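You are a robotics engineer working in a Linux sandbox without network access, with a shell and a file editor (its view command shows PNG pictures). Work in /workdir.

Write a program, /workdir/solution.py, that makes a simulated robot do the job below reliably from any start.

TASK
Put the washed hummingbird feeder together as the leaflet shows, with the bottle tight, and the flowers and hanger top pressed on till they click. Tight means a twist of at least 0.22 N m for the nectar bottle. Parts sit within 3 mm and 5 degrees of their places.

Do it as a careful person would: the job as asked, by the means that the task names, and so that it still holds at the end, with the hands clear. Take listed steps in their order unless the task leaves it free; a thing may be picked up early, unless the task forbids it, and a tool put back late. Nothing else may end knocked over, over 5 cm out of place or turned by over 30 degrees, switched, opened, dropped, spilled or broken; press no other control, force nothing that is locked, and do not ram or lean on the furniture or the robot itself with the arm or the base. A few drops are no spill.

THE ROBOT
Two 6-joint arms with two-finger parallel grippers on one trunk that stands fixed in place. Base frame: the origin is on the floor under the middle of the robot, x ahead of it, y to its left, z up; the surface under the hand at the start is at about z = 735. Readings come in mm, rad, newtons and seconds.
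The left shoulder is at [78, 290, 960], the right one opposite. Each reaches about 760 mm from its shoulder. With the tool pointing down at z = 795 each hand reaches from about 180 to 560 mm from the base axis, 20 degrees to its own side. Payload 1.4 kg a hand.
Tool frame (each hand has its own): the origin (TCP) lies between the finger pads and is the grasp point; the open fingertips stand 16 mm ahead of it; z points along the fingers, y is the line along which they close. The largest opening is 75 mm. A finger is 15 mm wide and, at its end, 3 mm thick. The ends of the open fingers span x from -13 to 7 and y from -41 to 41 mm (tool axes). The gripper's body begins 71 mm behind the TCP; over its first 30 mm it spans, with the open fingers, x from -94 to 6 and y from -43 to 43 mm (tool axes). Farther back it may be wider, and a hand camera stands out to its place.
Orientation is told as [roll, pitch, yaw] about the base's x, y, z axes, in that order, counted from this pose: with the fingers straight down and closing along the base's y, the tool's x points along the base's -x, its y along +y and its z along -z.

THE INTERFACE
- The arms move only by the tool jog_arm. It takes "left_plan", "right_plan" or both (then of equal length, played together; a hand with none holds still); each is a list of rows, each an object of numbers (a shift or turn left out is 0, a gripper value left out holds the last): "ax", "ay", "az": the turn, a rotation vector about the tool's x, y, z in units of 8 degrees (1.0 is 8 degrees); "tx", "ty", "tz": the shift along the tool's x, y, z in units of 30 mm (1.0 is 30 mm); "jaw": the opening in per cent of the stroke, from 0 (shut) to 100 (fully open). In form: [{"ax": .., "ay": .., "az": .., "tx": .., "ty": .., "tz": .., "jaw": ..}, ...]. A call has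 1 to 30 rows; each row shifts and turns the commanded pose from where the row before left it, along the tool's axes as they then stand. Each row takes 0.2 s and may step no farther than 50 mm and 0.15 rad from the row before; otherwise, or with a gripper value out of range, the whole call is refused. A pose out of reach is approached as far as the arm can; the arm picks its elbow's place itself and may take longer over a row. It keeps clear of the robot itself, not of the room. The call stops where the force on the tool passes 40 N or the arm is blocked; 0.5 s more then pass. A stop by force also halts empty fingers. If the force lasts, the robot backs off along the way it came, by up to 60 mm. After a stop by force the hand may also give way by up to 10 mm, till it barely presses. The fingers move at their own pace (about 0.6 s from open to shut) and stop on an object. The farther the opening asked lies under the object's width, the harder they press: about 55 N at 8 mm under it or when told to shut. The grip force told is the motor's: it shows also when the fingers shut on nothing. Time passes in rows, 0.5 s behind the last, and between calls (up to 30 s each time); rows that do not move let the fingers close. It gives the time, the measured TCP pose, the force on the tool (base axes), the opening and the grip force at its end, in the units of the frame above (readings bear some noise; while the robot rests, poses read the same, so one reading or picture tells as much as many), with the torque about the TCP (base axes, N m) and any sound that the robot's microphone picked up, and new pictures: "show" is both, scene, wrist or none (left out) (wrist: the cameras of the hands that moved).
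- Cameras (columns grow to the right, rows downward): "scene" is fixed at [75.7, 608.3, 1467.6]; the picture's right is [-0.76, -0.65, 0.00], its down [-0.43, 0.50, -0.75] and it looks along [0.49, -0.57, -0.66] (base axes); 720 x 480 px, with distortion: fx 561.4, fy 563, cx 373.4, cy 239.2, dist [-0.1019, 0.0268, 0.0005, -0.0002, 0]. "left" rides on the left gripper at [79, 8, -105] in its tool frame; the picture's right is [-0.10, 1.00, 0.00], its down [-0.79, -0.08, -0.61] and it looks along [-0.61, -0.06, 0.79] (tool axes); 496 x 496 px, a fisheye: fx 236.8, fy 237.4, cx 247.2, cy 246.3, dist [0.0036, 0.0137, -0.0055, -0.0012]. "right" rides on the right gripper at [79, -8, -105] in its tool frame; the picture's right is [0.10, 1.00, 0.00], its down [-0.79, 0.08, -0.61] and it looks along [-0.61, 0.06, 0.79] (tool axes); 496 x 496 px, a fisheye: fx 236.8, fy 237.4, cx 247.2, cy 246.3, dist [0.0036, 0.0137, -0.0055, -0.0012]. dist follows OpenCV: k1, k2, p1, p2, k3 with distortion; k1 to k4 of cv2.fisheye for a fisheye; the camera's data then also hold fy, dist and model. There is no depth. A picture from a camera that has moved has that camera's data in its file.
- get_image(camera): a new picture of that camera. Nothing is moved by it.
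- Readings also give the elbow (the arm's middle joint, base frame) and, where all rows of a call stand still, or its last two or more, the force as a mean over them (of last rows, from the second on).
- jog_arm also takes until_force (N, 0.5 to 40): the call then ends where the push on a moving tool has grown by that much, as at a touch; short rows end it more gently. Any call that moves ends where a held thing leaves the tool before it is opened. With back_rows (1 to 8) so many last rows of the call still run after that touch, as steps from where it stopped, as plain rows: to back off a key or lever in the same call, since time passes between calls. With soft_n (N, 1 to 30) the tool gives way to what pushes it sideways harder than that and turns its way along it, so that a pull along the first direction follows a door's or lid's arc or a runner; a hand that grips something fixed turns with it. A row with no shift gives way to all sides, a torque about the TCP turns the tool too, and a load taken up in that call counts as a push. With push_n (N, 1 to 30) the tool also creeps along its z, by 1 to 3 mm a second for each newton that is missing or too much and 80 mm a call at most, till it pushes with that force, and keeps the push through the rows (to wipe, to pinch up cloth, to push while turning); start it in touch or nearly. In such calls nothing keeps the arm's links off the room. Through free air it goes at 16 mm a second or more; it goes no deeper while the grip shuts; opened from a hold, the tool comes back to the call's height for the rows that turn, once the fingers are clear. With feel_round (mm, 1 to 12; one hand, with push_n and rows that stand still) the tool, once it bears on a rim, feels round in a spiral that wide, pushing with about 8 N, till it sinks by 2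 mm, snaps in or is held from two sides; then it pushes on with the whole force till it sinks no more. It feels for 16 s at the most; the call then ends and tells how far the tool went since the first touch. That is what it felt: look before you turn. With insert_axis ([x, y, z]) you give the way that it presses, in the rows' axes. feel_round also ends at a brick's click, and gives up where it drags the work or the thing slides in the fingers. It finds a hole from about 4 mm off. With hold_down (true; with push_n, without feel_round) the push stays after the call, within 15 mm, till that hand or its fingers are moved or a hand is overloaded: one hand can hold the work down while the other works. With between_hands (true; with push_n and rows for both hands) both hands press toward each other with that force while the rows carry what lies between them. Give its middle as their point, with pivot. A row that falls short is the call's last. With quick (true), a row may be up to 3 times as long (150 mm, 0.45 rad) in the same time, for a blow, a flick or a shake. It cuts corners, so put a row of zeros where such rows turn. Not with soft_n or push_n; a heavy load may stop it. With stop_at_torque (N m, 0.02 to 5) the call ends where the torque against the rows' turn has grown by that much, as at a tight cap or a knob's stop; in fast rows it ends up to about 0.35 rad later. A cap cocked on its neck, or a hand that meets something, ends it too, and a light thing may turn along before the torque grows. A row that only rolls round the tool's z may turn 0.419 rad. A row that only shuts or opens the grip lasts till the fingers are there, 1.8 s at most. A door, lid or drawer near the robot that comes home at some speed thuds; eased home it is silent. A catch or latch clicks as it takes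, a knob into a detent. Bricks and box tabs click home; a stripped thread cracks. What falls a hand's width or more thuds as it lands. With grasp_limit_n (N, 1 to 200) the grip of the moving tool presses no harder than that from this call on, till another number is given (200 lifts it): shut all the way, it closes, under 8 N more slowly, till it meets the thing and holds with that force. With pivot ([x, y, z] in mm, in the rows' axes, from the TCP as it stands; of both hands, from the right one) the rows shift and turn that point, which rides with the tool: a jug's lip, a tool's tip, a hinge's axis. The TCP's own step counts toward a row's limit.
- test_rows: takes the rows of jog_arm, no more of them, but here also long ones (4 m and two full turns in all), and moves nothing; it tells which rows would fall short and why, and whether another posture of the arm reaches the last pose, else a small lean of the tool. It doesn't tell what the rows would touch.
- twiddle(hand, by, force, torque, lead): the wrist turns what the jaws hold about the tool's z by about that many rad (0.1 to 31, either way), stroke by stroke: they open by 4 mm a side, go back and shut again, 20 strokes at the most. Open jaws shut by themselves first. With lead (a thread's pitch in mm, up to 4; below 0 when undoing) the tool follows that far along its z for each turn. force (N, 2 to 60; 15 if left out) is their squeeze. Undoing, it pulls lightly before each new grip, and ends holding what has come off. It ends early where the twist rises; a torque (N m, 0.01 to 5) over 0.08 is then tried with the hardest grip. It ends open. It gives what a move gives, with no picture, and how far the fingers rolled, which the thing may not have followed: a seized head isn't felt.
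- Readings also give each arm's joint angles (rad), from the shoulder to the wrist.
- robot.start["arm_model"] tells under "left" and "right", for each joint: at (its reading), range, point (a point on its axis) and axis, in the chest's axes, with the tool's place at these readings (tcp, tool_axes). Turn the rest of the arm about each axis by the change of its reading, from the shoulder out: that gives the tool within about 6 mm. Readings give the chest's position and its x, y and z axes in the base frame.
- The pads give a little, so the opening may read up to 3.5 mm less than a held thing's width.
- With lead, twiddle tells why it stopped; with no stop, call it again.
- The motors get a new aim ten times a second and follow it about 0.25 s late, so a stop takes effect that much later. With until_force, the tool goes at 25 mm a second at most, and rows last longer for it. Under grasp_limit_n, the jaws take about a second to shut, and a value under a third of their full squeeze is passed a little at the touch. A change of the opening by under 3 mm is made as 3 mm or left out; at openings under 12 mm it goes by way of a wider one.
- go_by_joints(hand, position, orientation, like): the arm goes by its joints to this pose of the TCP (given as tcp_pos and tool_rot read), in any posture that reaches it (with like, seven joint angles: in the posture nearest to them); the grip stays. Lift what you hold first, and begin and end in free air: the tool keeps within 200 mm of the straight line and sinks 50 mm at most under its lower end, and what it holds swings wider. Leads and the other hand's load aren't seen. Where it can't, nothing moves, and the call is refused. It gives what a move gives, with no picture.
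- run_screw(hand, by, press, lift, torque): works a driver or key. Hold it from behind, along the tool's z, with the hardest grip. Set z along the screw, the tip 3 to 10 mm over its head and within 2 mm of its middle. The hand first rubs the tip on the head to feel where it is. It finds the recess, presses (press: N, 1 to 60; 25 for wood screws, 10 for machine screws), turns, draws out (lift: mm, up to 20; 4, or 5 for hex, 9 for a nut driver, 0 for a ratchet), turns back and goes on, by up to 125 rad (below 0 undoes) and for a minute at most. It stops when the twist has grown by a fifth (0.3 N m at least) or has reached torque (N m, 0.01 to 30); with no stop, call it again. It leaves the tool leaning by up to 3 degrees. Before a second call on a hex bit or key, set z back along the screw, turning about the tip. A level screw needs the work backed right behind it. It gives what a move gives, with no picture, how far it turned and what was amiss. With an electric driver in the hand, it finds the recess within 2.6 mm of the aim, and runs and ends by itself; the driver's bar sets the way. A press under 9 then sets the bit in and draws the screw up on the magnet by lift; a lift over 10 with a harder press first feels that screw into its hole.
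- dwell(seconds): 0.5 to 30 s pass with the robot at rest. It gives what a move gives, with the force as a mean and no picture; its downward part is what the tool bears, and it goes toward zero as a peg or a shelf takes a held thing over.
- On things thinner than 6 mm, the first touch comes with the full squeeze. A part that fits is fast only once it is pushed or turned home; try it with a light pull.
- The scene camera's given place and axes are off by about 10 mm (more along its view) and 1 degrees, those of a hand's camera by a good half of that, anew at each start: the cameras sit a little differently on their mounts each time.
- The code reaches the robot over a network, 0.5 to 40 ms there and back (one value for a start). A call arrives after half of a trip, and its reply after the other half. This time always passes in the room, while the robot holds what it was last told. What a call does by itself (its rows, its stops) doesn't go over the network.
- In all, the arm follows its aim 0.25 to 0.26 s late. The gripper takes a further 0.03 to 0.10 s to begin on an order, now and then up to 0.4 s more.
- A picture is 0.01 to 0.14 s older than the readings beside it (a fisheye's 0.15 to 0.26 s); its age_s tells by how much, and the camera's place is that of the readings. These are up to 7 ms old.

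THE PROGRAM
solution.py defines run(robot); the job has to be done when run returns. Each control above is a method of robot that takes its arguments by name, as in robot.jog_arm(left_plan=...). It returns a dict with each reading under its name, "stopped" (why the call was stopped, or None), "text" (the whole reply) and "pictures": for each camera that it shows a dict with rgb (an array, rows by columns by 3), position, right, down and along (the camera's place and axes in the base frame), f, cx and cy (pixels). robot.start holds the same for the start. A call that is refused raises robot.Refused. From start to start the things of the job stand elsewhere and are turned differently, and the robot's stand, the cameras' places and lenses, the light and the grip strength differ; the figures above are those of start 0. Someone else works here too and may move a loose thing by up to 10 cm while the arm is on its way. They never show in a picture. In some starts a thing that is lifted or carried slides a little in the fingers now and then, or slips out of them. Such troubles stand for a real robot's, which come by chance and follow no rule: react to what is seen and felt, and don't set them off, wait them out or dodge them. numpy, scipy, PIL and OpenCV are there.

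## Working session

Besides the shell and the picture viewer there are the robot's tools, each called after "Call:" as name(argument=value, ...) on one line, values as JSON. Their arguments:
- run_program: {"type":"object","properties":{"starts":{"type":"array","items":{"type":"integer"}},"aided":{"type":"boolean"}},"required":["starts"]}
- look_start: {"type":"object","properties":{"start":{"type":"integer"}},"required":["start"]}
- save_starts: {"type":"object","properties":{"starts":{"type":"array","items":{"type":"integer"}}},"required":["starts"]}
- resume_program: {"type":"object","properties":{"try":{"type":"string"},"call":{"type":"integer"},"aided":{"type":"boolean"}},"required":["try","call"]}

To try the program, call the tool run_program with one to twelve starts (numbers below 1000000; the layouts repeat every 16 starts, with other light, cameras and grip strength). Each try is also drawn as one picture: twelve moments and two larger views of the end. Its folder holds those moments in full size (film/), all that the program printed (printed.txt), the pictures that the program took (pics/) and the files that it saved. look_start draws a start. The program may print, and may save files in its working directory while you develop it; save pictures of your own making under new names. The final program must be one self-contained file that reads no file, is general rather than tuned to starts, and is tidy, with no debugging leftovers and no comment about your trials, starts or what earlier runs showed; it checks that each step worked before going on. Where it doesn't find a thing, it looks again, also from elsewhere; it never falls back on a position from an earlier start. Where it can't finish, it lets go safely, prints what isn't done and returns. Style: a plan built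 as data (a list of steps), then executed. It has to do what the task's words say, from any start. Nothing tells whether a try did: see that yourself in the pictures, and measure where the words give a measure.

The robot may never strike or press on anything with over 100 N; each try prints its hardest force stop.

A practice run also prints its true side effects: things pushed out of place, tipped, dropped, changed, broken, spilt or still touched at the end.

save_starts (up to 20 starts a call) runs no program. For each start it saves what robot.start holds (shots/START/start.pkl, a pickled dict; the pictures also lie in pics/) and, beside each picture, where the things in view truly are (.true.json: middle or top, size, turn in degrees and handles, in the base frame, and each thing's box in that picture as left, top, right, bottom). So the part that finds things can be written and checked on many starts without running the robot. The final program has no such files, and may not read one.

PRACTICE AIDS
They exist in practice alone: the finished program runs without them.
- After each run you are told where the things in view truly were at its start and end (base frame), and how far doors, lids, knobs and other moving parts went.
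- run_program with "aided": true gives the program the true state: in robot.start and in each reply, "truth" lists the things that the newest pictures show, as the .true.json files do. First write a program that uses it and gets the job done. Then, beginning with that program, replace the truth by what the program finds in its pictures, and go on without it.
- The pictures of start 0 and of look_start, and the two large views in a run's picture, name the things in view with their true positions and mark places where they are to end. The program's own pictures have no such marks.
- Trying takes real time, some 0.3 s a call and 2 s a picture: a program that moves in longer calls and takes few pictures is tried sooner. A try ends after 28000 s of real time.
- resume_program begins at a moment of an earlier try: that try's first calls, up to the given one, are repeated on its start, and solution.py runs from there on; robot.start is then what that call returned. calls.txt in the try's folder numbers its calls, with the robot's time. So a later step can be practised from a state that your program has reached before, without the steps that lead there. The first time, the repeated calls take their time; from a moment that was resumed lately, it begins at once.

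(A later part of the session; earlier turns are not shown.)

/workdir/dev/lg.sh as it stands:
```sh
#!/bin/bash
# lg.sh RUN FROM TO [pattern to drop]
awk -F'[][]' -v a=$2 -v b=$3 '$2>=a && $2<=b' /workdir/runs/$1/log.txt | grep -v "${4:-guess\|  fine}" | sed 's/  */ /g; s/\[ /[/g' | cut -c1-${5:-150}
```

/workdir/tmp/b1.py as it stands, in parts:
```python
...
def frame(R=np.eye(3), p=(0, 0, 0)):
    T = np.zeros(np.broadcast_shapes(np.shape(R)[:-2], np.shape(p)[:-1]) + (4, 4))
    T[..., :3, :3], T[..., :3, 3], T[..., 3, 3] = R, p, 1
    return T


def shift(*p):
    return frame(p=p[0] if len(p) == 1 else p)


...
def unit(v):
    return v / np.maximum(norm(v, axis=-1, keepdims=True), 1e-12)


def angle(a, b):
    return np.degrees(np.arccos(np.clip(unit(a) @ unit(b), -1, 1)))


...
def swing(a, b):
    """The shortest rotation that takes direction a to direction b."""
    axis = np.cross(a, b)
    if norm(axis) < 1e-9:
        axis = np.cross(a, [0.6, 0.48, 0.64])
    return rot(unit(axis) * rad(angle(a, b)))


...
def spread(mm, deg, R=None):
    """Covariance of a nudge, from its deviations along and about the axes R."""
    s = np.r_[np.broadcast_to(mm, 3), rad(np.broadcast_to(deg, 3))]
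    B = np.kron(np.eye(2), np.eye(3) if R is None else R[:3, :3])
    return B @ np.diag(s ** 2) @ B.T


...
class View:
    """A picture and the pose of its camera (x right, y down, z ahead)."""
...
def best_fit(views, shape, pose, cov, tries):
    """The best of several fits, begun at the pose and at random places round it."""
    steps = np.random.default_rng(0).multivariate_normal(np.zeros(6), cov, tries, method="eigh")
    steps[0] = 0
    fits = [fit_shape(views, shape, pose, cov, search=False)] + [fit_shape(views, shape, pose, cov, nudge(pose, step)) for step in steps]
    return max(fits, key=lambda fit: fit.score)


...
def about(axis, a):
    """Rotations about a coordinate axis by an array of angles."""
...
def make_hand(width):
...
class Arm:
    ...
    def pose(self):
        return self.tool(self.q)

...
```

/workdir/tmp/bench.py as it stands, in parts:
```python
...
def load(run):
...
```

View /workdir/tmp/v.png

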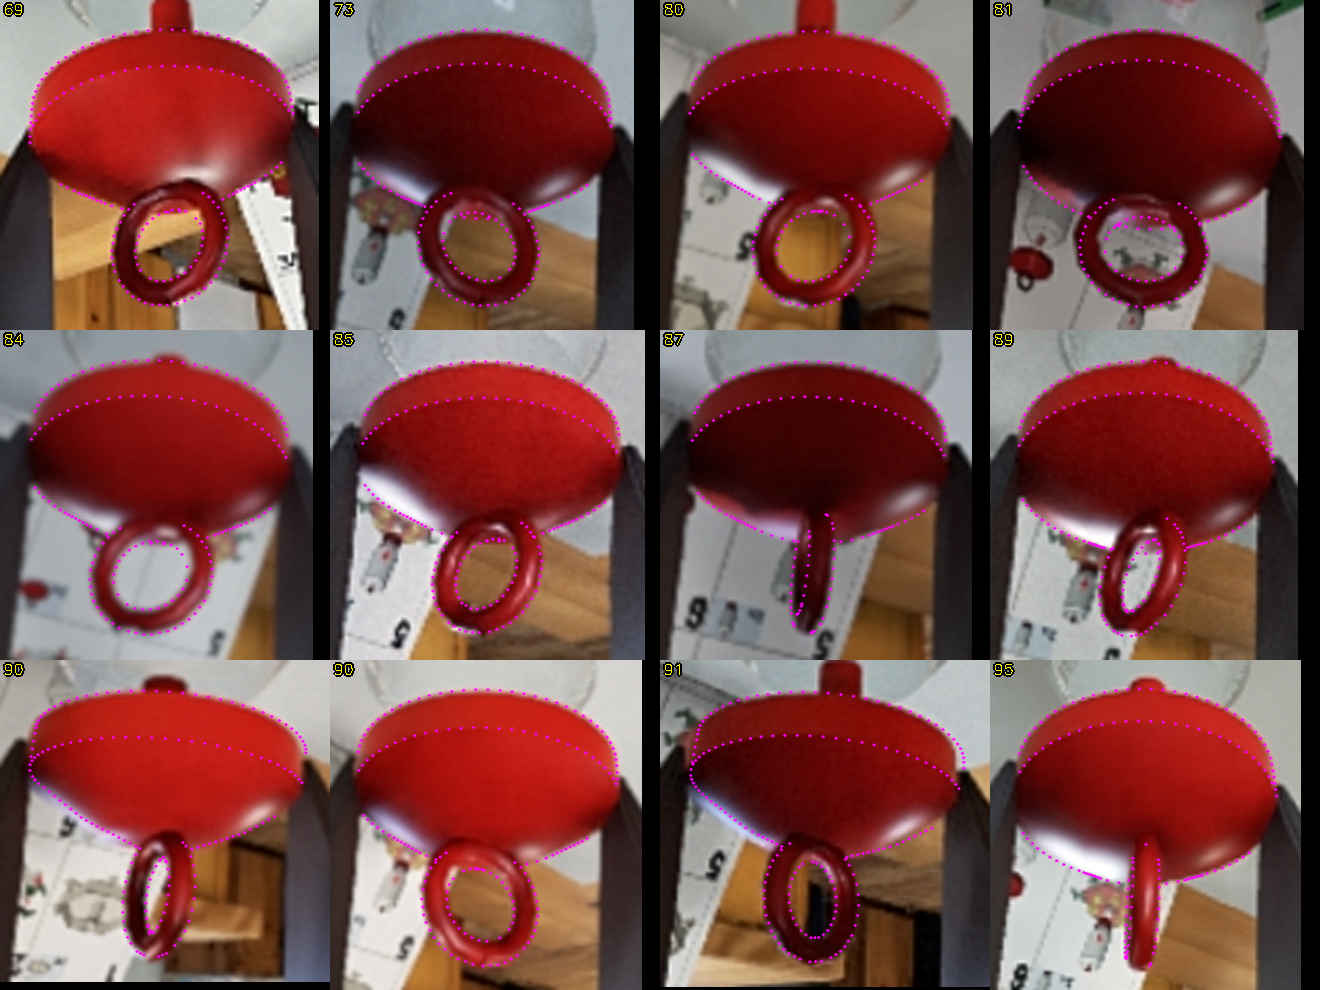

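```bash
cd /workdir; export OMP_NUM_THREADS=1 OPENBLAS_NUM_THREADS=1; cat > tmp/ht2.py <<'E'
import sys; sys.path[:0]=['/workdir/dev/src','/workdir/dev']
from k_job import *
import pickle,devlog,dbg
E=pickle.load(open('tmp/hb.pkl','rb')); sh=SHAPES['hanger']
X_=[x for ep in E for x in (ep[0],ep[min(2,len(ep)-1)]) if x['h']['tilt']<=1]
D=np.arange(-8,8.1,2)
for x in X_[::2]+[x for x in X_[1::2] if x['run'][-2:] in('90','91')]:
    d=x['d']; v=View(d['picture'],d['pose'],d['white']); v.screens.append((make_hand(round(d['width'])),d['hand'],1.0))
    T=frame(about(2,rad(x['h']['yaw'])),(x['bottle']@shift(0,0,122))[:3,3]+x['e'])
    T=best_fit([v],sh,T,spread(1,(.1,.1,10)),3).pose
    s=T[:3,3]-d['pose'][:3,3]; u=unit(s); lat=unit(np.cross(Z,s))
    F=[best_fit([v],sh,shift(k*u)@T,spread((1.5,1.5,.15),2,swing(Z,u))+spread(0,(0,0,12),T),3) for k in D]
    print(x['run'][-2:],x['c'],np.array([100*f.score for f in F]).round().astype(int),np.array([lat@gap(T,f.pose)[:3] for f in F]),np.array([angle(f.pose[:3,2],Z) for f in F]).round().astype(int), 'y',(inv(d['hand'])@F[int(np.argmax([f.score for f in F]))].pose)[1,3].round(1))
E
python3 tmp/ht2.py
```

```text
68 1437 [37 39 46 51 61 57 46 45 43] [-1.5  1.6  1.5 -0.2 -0.1 -0.  -0.3  1.3  1.7] [2 7 5 0 1 1 3 3 2] y 0.4
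69 1153 [34 38 42 52 63 61 48 40 35] [-0.9 -0.7 -0.5 -0.1 -0.  -0.1 -0.   0.1 -0.3] [5 4 2 1 0 1 2 3 4] y -0.4
73 1195 [34 36 43 48 58 50 43 42 36] [-1.9 -1.4 -1.1 -0.4 -0.1  0.2  1.6  1.6  1.6] [2 3 2 1 1 1 4 5 5] y 0.8
78 1016 [37 38 47 61 67 58 49 46 44] [ 2.3 -0.1 -0.4  0.1  0.1  0.  -0.1  2.   2.2] [10  4  2  1  1  0  2  3  3] y 0.6
80 1105 [37 42 43 49 56 52 46 49 47] [ 2.4  2.2  1.8  1.8  0.2  0.3  2.2 -0.3 -0.4] [8 7 6 5 1 2 3 4 3] y 1.2
81 1118 [40 32 37 48 64 53 41 38 37] [ 0.2  0.3  0.4  0.2  0.1  0.1 -0.6 -1.1 -1.6] [2 4 2 1 1 1 2 3 3] y 1.4
82 1216 [37 40 45 47 54 49 49 44 44] [ 2.1  1.8  1.4  1.3 -0.  -0.1  1.   1.2 -0.9] [7 7 6 5 0 2 3 3 3] y 0.2
84 1365 [30 31 40 50 63 57 45 39 34] [-1.5 -0.4 -0.3 -0.   0.1  0.1  0.2  0.2  0.2] [2 3 1 0 1 1 3 4 5] y 0.4
85 1186 [40 45 49 52 60 56 45 43 42] [-1.5 -1.1 -0.7 -0.1  0.2  0.3  0.5  2.2  2.3] [3 2 1 1 1 1 1 4 4] y 0.5
86 1219 [37 41 50 65 68 58 56 52 48] [-1.5 -1.  -0.4 -0.   0.1 -0.   1.3  1.5  1.6] [5 3 2 2 1 0 3 3 3] y 0.8
87 1225 [39 44 56 67 69 62 52 44 37] [-1.4 -0.8 -0.  -0.1 -0.1 -0.2 -0.3 -0.4  0.1] [3 4 2 1 1 0 1 2 3] y 0.3
88 1090 [39 32 39 47 56 50 42 38 38] [ 0.2  0.2  0.4  0.1  0.   0.3  0.5 -0.8  1.9] [3 4 2 1 0 1 2 3 3] y 0.5
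89 1247 [37 42 49 64 70 59 45 41 42] [-1.6 -1.1 -0.2 -0.1 -0.   0.  -0.2 -0.3  2.1] [3 3 2 1 0 0 2 3 4] y 0.6
90 1307 [40 45 50 53 55 56 53 48 43] [1.2 1.3 1.2 1.2 1.1 1.2 1.3 1.4 1.2] [6 5 4 3 2 2 3 3 4] y 2.3
90 1432 [36 32 39 51 61 51 43 41 37] [ 0.1 -0.4 -0.4 -0.   0.1  0.  -0.2 -0.3 -0.4] [2 4 3 2 1 1 2 3 4] y 1.0
90 1492 [38 40 46 57 69 68 57 47 41] [-0.1 -0.2 -0.2 -0.1  0.  -0.   0.   0.3  0.7] [5 3 2 1 0 1 2 3 4] y -0.7
91 1197 [41 42 47 49 52 51 49 45 39] [2.4 2.3 2.2 2.1 1.9 1.9 1.9 1.9 1.9] [7 6 5 5 4 4 3 3 4] y 2.1
93 1380 [34 38 44 56 64 55 43 42 38] [ 0.5 -0.1 -0.6 -0.1 -0.1 -0.2 -0.4  1.6  2. ] [6 4 2 1 0 1 3 4 3] y 0.4
95 1326 [45 50 54 62 67 58 51 44 42] [-1.6 -1.2 -0.7 -0.2 -0.   0.2  0.8  1.3  1.7] [4 3 2 1 0 1 2 3 3] y 0.5
90 1303 [40 46 49 53 55 52 50 46 42] [1.4 1.4 1.3 1.3 0.2 1.4 1.5 1.5 1.4] [8 7 5 4 1 3 3 3 4] y 1.2
90 1371 [39 40 46 56 59 50 42 44 43] [ 2.2  0.2 -0.2 -0.1  0.   0.1  0.1  1.6 -1. ] [8 4 3 1 1 1 2 3 4] y 1.1
90 1436 [36 47 39 51 59 51 42 43 39] [-1.1  1.9 -0.9 -0.1 -0.  -0.1 -0.4  1.5  1.6] [7 8 2 2 1 0 2 4 4] y 1.1
90 1496 [42 41 47 61 69 63 54 45 42] [ 1.1 -0.3 -0.2 -0.1 -0.1 -0.1  0.   0.3  0.9] [5 4 2 1 0 1 2 3 3] y -0.8
```

```bash
cd /workdir; cat > tmp/pk.py <<'E'
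import re,sys,glob,numpy as np,collections
L={'perch':16.1,'cover':27.5,'flower':7.9,'bottle':11.5,'hanger':11.8}
eps=collections.defaultdict(list)
for f in sorted(sum((glob.glob(f'runs/{p}*/log.txt') for p in sys.argv[1:]),[])):
    for l in open(f,errors='ignore'):
        m=re.search(r'\] leg (\w+)',l)
        if m: kind=m.group(1)
        m=re.search(r'^\[(\d+)\].*enter (\d+) (\d) \[([^\]]*)\] \[([^\]]*)\]',l)
        if m:
            if m.group(2)=='0': cur=dict(run=f[5:-8],c=m.group(1),r=[],ok=False); eps[kind].append(cur)
            if m.group(3)=='1': cur['r'].append(np.r_[np.array(m.group(4).split(),float),np.array(m.group(5).split(),float)])
        if 'seated' in l: cur['ok']=True
for k,E in eps.items():
    n=[len(e['r']) for e in E if e['ok']]
    R=np.array([r for e in E for r in e['r'][:len(e['r'])-e['ok']]]).reshape(-1,9)
    print(k,len(E),'pecks',np.bincount(n)[1:],'failed',[(e['run'][-2:],e['c'],len(e['r'])) for e in E if not e['ok']])
    if len(R): print('   misses',len(R),'F',np.percentile(R[:,8],[5,25,50,75]).round(1),'z-ledge',np.percentile(R[:,2]-L[k],[5,25,50,75,95]).round(1),'low&light',((R[:,8]<1.5)&(R[:,2]<L[k]-1)).sum())
E
python3 tmp/pk.py 055 056; dev/lg.sh 056_start84 850 876 "guess\|  fine\|feeder 0\|follow\|  at\|width\|raw";  dev/lg.sh 056_start93 690 715 "guess\|  fine\|feeder 0\|follow\|  at\|width\|raw"
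```

```text
perch 114 pecks [86 24  3  1] failed []
   misses 33 F [3.  4.3 5.4 5.9] z-ledge [-1.   0.5  1.3  1.9  2.8] low&light 1
cover 19 pecks [19] failed []
flower 118 pecks [47 39 17  5  3  2  0  1] failed [('68', '918', 14), ('84', '855', 3), ('85', '608', 5), ('93', '685', 8)]
   misses 147 F [2.  3.2 4.  4.7] z-ledge [-1.6 -0.4  0.2  0.6  1.7] low&light 2
bottle 20 pecks [15  2  0  1] failed [('83', '793', 4), ('93', '940', 2)]
   misses 11 F [0.6 1.2 1.5 2.2] z-ledge [-3.8 -3.7 -1.4 -0.3  1.5] low&light 4
hanger 21 pecks [12  1  1  1  1  0  0  0  0  0  0  1  1] failed [('90', '1303', 13), ('90', '1367', 14), ('90', '1432', 14)]
   misses 74 F [0.7 1.7 2.2 2.7] z-ledge [-2.3 -1.5 -1.  -0.3  0.2] low&light 11
[855] enter 0 0 [-2.1 -2.1 26. 1.3 0.5 -0. ] [-1.1 1.1 0.9]
[857] enter 1 0 [1.1 4.5 12. 3. -0.4 -0. ] [-0.2 -1.2 0.4]
[859] enter 2 0 [-0.8 0. 11.3 -0.6 0.8 0. ] [-0.5 0. 0.7]
[861] enter 10 1 [0.8 -2. 8. -1.2 0.5 0. ] [0.6 -0.1 2.9]
[863] enter 11 1 [-0.9 0.2 7.4 -1.7 1.1 0. ] [0.8 0.4 2.7]
[865] enter 12 1 [-0.9 0.9 1.4 -1.8 2.4 0. ] [0. 0.2 1.6]
[866] press [-1.8 0.1 3.6] [529.2 6. 803.4]
[867] press [-1.2 0.2 6.3] [529.5 7.3 801.3]
[868] press [-1.5 -0.4 8.1] [528.1 6.5 800. ]
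[869] press [-1.6 0. 11.5] [527.8 6.6 798.9]
[870] press [2.1 -1. 14.5] [529.3 7.8 798.6]
[871] press [0.4 -0.5 18.3] [528.7 7.3 797. ]
[872] press [-0.3 -0.3 20.7] [528.1 7.8 796.2]
[873] press [-0.4 0.2 22.3] [527.9 8.2 795.5]
[874] press [-1. -0.1 24.3] [526. 8.7 793.1]
[875] MISHAP the flower does not click
[875] ==== STEP click the six flowers onto the cover t 1670.90 cpu 318 wall 2315
[691] enter 10 1 [0.6 0.3 10.7 3. 2.2 -0. ] [-1. 1.7 4.8]
[693] enter 11 1 [0.8 -1.7 8.3 0.9 -0.6 -0. ] [0.5 0.9 3.9]
[695] enter 12 1 [1.4 0.5 8.3 1.8 -0.6 -0. ] [0.5 1.2 5.3]
[697] enter 13 1 [-0.9 -0.7 8.1 2.2 -0.5 -0. ] [-0.2 1. 4.8]
[699] enter 14 1 [0.1 0.6 7.7 2.6 -0.4 -0. ] [0.2 0.1 4.6]
[701] enter 15 1 [-1.1 -0.8 8.3 -0.2 0.1 0. ] [-0.2 1.7 5.3]
[703] enter 16 1 [-0.1 -0.8 8.4 -0.6 0.2 0. ] [1.3 1.1 5.8]
[705] enter 17 1 [-0. 0.9 1.7 -0.3 0.1 -0. ] [-0.4 0.4 4.1]
[706] press [2.3 0.3 4.4] [480.2 44.2 806.8]
[707] press [-1.5 0.6 7.9] [480.6 45.4 805.1]
[708] press [0.5 1.4 11.2] [480.6 45.2 804.7]
[709] press [0. 0.9 13.5] [480.1 45.1 803.7]
[710] press [0.3 -0.1 17. ] [480. 45.4 803.3]
[711] press [0.5 -0.4 20.5] [479.9 45.6 802.4]
[712] press [0.9 1.1 21.9] [479.9 45.4 801.7]
[713] press [-0.8 0.2 24.7] [479.7 46. 800.6]
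[714] MISHAP the flower does not click
[714] ==== STEP click the six flowers onto the cover t 1445.40 cpu 311 wall 2169
```

```bash
cd /workdir; awk '{print $3}' tmp/mc1.txt | sort | uniq -c; pgrep -af mc.py; wc -l dev/src/*.py
```

```text
     52 ok
   215 dev/src/a_geom.py
    72 dev/src/b_parts.py
   194 dev/src/c_vision.py
   253 dev/src/d_arm.py
   137 dev/src/e_world.py
   327 dev/src/f_plan.py
   247 dev/src/g_find.py
   115 dev/src/h_start.py
   151 dev/src/i_look.py
   372 dev/src/j_hands.py
   206 dev/src/k_job.py
  2289 total
```

```bash
cd /workdir; cat dev/src/k_job.py
```

```text
from j_hands import *  # dev
# ---------------------------------------------------------------------------
# The job
# ---------------------------------------------------------------------------

FAR = 670.0  # parts farther out than this are dragged nearer first


def burdens(world, part):
    """The loose parts that lie over a part."""
    raised = apply(shift(np.outer((8, 16, 24, 32), Z)) @ part.pose, part_skin(part.kind)).reshape(-1, 3)
    return [other for other in world.loose() if other is not part and other.shape.distance(apply(inv(other.pose), raised)).min() < 1.5]


def move(world, part, goals=(), seats=(), hover=LIFT, first=True):
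    """Takes a part one leg on its way, or else what lies over it; tells whether there was a way."""
    if first and any(move(world, other, first=False) for other in burdens(world, part)):
        return True
    if part not in world.feeder and (part.failures > 2 or world.stretch(part.middle) > FAR):
        return False
    leg = plan_leg(world, world.arms, part, goals, hover, world.shake + 0.4 * max(part.legs - 2, 0))
    if leg:
        log("leg", part.kind, part.middle, part.tilt, leg.arm.name, leg.cost, leg.goal, leg.put[:3, 3], angle(leg.pick[:3, 2], -Z), angle(leg.put[:3, 2], -Z))  # dev
        pose = leg.put @ inv(leg.pick) @ part.pose
        part.failures += 1
        take(world, leg, part)
        part.failures, part.legs = 0, part.legs + (part not in world.feeder)
        pose = aligned(part.kind, pose, leg.put @ leg.arm.in_hand)
        if seats and leg.goal is not None:
            fit_on(world, leg.arm, seats[leg.goal], pose)
        else:
            set_down(world, leg.arm, pose)
    return bool(leg)


def fetch(world, part, first=True):
    """Drags a part that cannot be pinched where it lies, or first shifts what is in the way of that."""
    part.failures, way = 0, drag_way(world, part)
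    arm, pose, blocking = plan_drag(world, part, way)
    if not blocking:
        drag(world, arm, part, pose, way)
    elif not any(move(world, other) for other in blocking):
        if not first:
            raise Mishap(f"the {part.kind} is hemmed in")
        fetch(world, blocking[0], False)


def in_the_way(world, place):
    """The loose parts that the feeder needs the room of, if it stands at the place."""
    return [part for part in world.loose() if norm((apply(part.pose, part.shape.corners) - place)[:, :2], axis=1).min() < SITE_RADIUS]


def make_room(world, place, but=None):
    """Moves a loose part, other than of this kind, out of the feeder's way; tells whether it did."""
    return any(part.kind != but and part.legs < 4 and move(world, part) for part in in_the_way(world, place))


def choose_site(world):
    """A place between the arms, at the mat's near edge, with few parts in the way."""
    sites = [world.mat @ shift(72 - MAT_HALF[0], y, 0) for y in np.arange(-200, 201, 5)]
    middle = np.mean([arm.root + arm.flaws[12:] for arm in world.arms], axis=0)
    return min(sites, key=lambda T: len(in_the_way(world, T[:3, 3])) + ((T[1, 3] - middle[1]) / 45) ** 2)


def handy_pegs(world, dish):
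    """The free pegs that point toward the robot, if the dish had this pose."""
    return [k for k in world.free_seats("perch") if (dish @ turn(Z * k * np.pi / 3))[0, 0] < -0.4]


def dish_is_ready(world):
    there = norm(gap(world.dish.pose, world.site)[:3]) < 30
    return not world.free_seats("perch") or (there and handy_pegs(world, world.dish.pose))


def stands_well(world):
    """Whether the feeder stands on the mat and within easy reach for what is still to be done."""
    there = norm(gap(world.dish.pose, world.site)[:3]) < 75 and world.off_mat(world.dish.middle) < -45
    return there or not world.free_seats("hanger")


def set_dish(world):
    """Stands the dish at the site, with free pegs toward the robot. It is carried by its post, or by the bottle once that is on."""
    if make_room(world, world.site[:3, 3]):
        return
    handle, goals = world.base("hanger"), [world.site @ turn(Z * rad(30 + 60 * k)) for k in range(6)]
    most = max(len(handy_pegs(world, goal)) for goal in goals)
    if not move(world, handle, [goal @ inv(world.dish.pose) @ handle.pose for goal in goals if len(handy_pegs(world, goal)) == most]):
        raise Mishap("the feeder cannot be lifted where it stands")


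def install(world, kind):
    """Brings one part of the kind onto the feeder, or nearer to that."""
    if not world.loose(kind):
        seek(world, [kind])
    if make_room(world, world.dish.pose[:3, 3], kind):
        return
    numbers = handy_pegs(world, world.dish.pose) if kind == "perch" else world.free_seats(kind)
    seats = [(kind, number) for number in numbers]
    parts = sorted(world.loose(kind), key=lambda part: norm(part.middle - world.dish.middle))
    if not parts:
        raise Mishap(f"no {kind} is to be seen")
    if not any(move(world, part, [world.seat(*seat) for seat in seats], seats, JOINTS[kind].ledge + 24) for part in parts):
        fetch(world, parts[0])


def recover(world):
    """Has both hands empty and clear of the parts."""
    for arm in world.arms:
        if arm.held and arm.width > 5:
            if world.room((arm.pose @ arm.in_hand)[None], part_skin(arm.held.kind), world.carried(arm.held))[0] < 15:
                lift(arm, 40)
            set_down(world, arm, resting_place(world, arm))
        elif arm.held:  # it has slipped out
            world.put(arm.held, shift(gap(arm.held.pose, arm.pose @ arm.in_hand)[:3] * (1, 1, 0)) @ arm.held.pose)
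            world.forget(arm.held)
            let_go(arm)
        elif world.room(arm.pose[None], hand_skin(round(arm.width)))[0] < 8:
            let_go(arm)


def get_to_know(world):
    """Calibrates the arms on the dish where it first stands, and takes stock of the table."""
    world.floor = UNSEEN
    for arm in world.arms:
        arm.rounds = []
        go(world, arm, home(arm))
    find_dish(world.arms[0].robot, world)
    for arm in world.arms:
        calibrate(world, arm)
    stood = world.dish.pose
    find_feeder(world)
    if norm(gap(stood, world.dish.pose)[:3]) > 10:
        raise Mishap("the dish was moved meanwhile")
    world.dish.pose = stood
    survey(world)
    world.site = choose_site(world)
    world.surveyed = True


def fine_tune(world):
    """Calibrates an arm again, in the low postures in which it is to work."""
    calibrate(world, min((arm for arm in world.arms if len(arm.rounds) < 2), key=is_home))


Step = namedtuple("Step", "name done act tries needed", defaults=[True])


def fitting(name, kind, tries):
    return Step(name, lambda world: not world.free_seats(kind), lambda world: install(world, kind), tries)


PLAN = [
    Step("find the parts", lambda world: world.surveyed, get_to_know, 5),
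    Step("know where the feeder stands", lambda world: world.located, find_feeder, 12),
    Step("set the dish ready", dish_is_ready, set_dish, 20),
    Step("tune the arms to the work", lambda world: all(len(arm.rounds) > 1 for arm in world.arms), fine_tune, 8, needed=False),
    fitting("put the six perches on their pegs", "perch", 40),
    Step("keep the feeder on the mat", stands_well, set_dish, 8, needed=False),
    fitting("put the cover on the dish", "cover", 12),
    fitting("click the six flowers onto the cover", "flower", 50),
    fitting("set the bottle on the post", "bottle", 15),
    Step("screw the bottle tight", lambda world: world.tight, tighten, 30),
    fitting("click the hanger top onto the bottle", "hanger", 15),
]


def execute(world):
    """Always works on the first step that is not done, until none is left or a needed one has used up its tries."""
    left = {step.name: step.tries for step in PLAN}
    while step := next((step for step in PLAN if (step.needed or left[step.name]) and not step.done(world)), None):
        if not left[step.name]:
            break
        left[step.name] -= 1
        checkpoint(world, step.name)  # dev
        try:
            recover(world)
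            step.act(world)
            world.shake = 0.0
        except Mishap as mishap:
            print(f"{step.name}: {mishap}")
            log("MISHAP", mishap)  # dev
            world.shake += 0.4


def withdraw(world):
    """Lets go of everything and takes both hands home."""
    for arm in world.arms * 3:
        with suppress(Mishap):
            recover(world)
        with suppress(Mishap):
            if arm.held:
                let_go(arm)
            if not is_home(arm):
                lift(arm, 20)
                go(world, arm, home(arm))


def run(robot):
    world = World([Arm(robot, name) for name in ("left", "right")])
    for arm in world.arms:
        find_mount(arm, robot.start["pictures"][arm.name])
    execute(world)
    withdraw(world)
    for step in PLAN:
        if step.needed and not step.done(world):
            print("Not done:", step.name)
```

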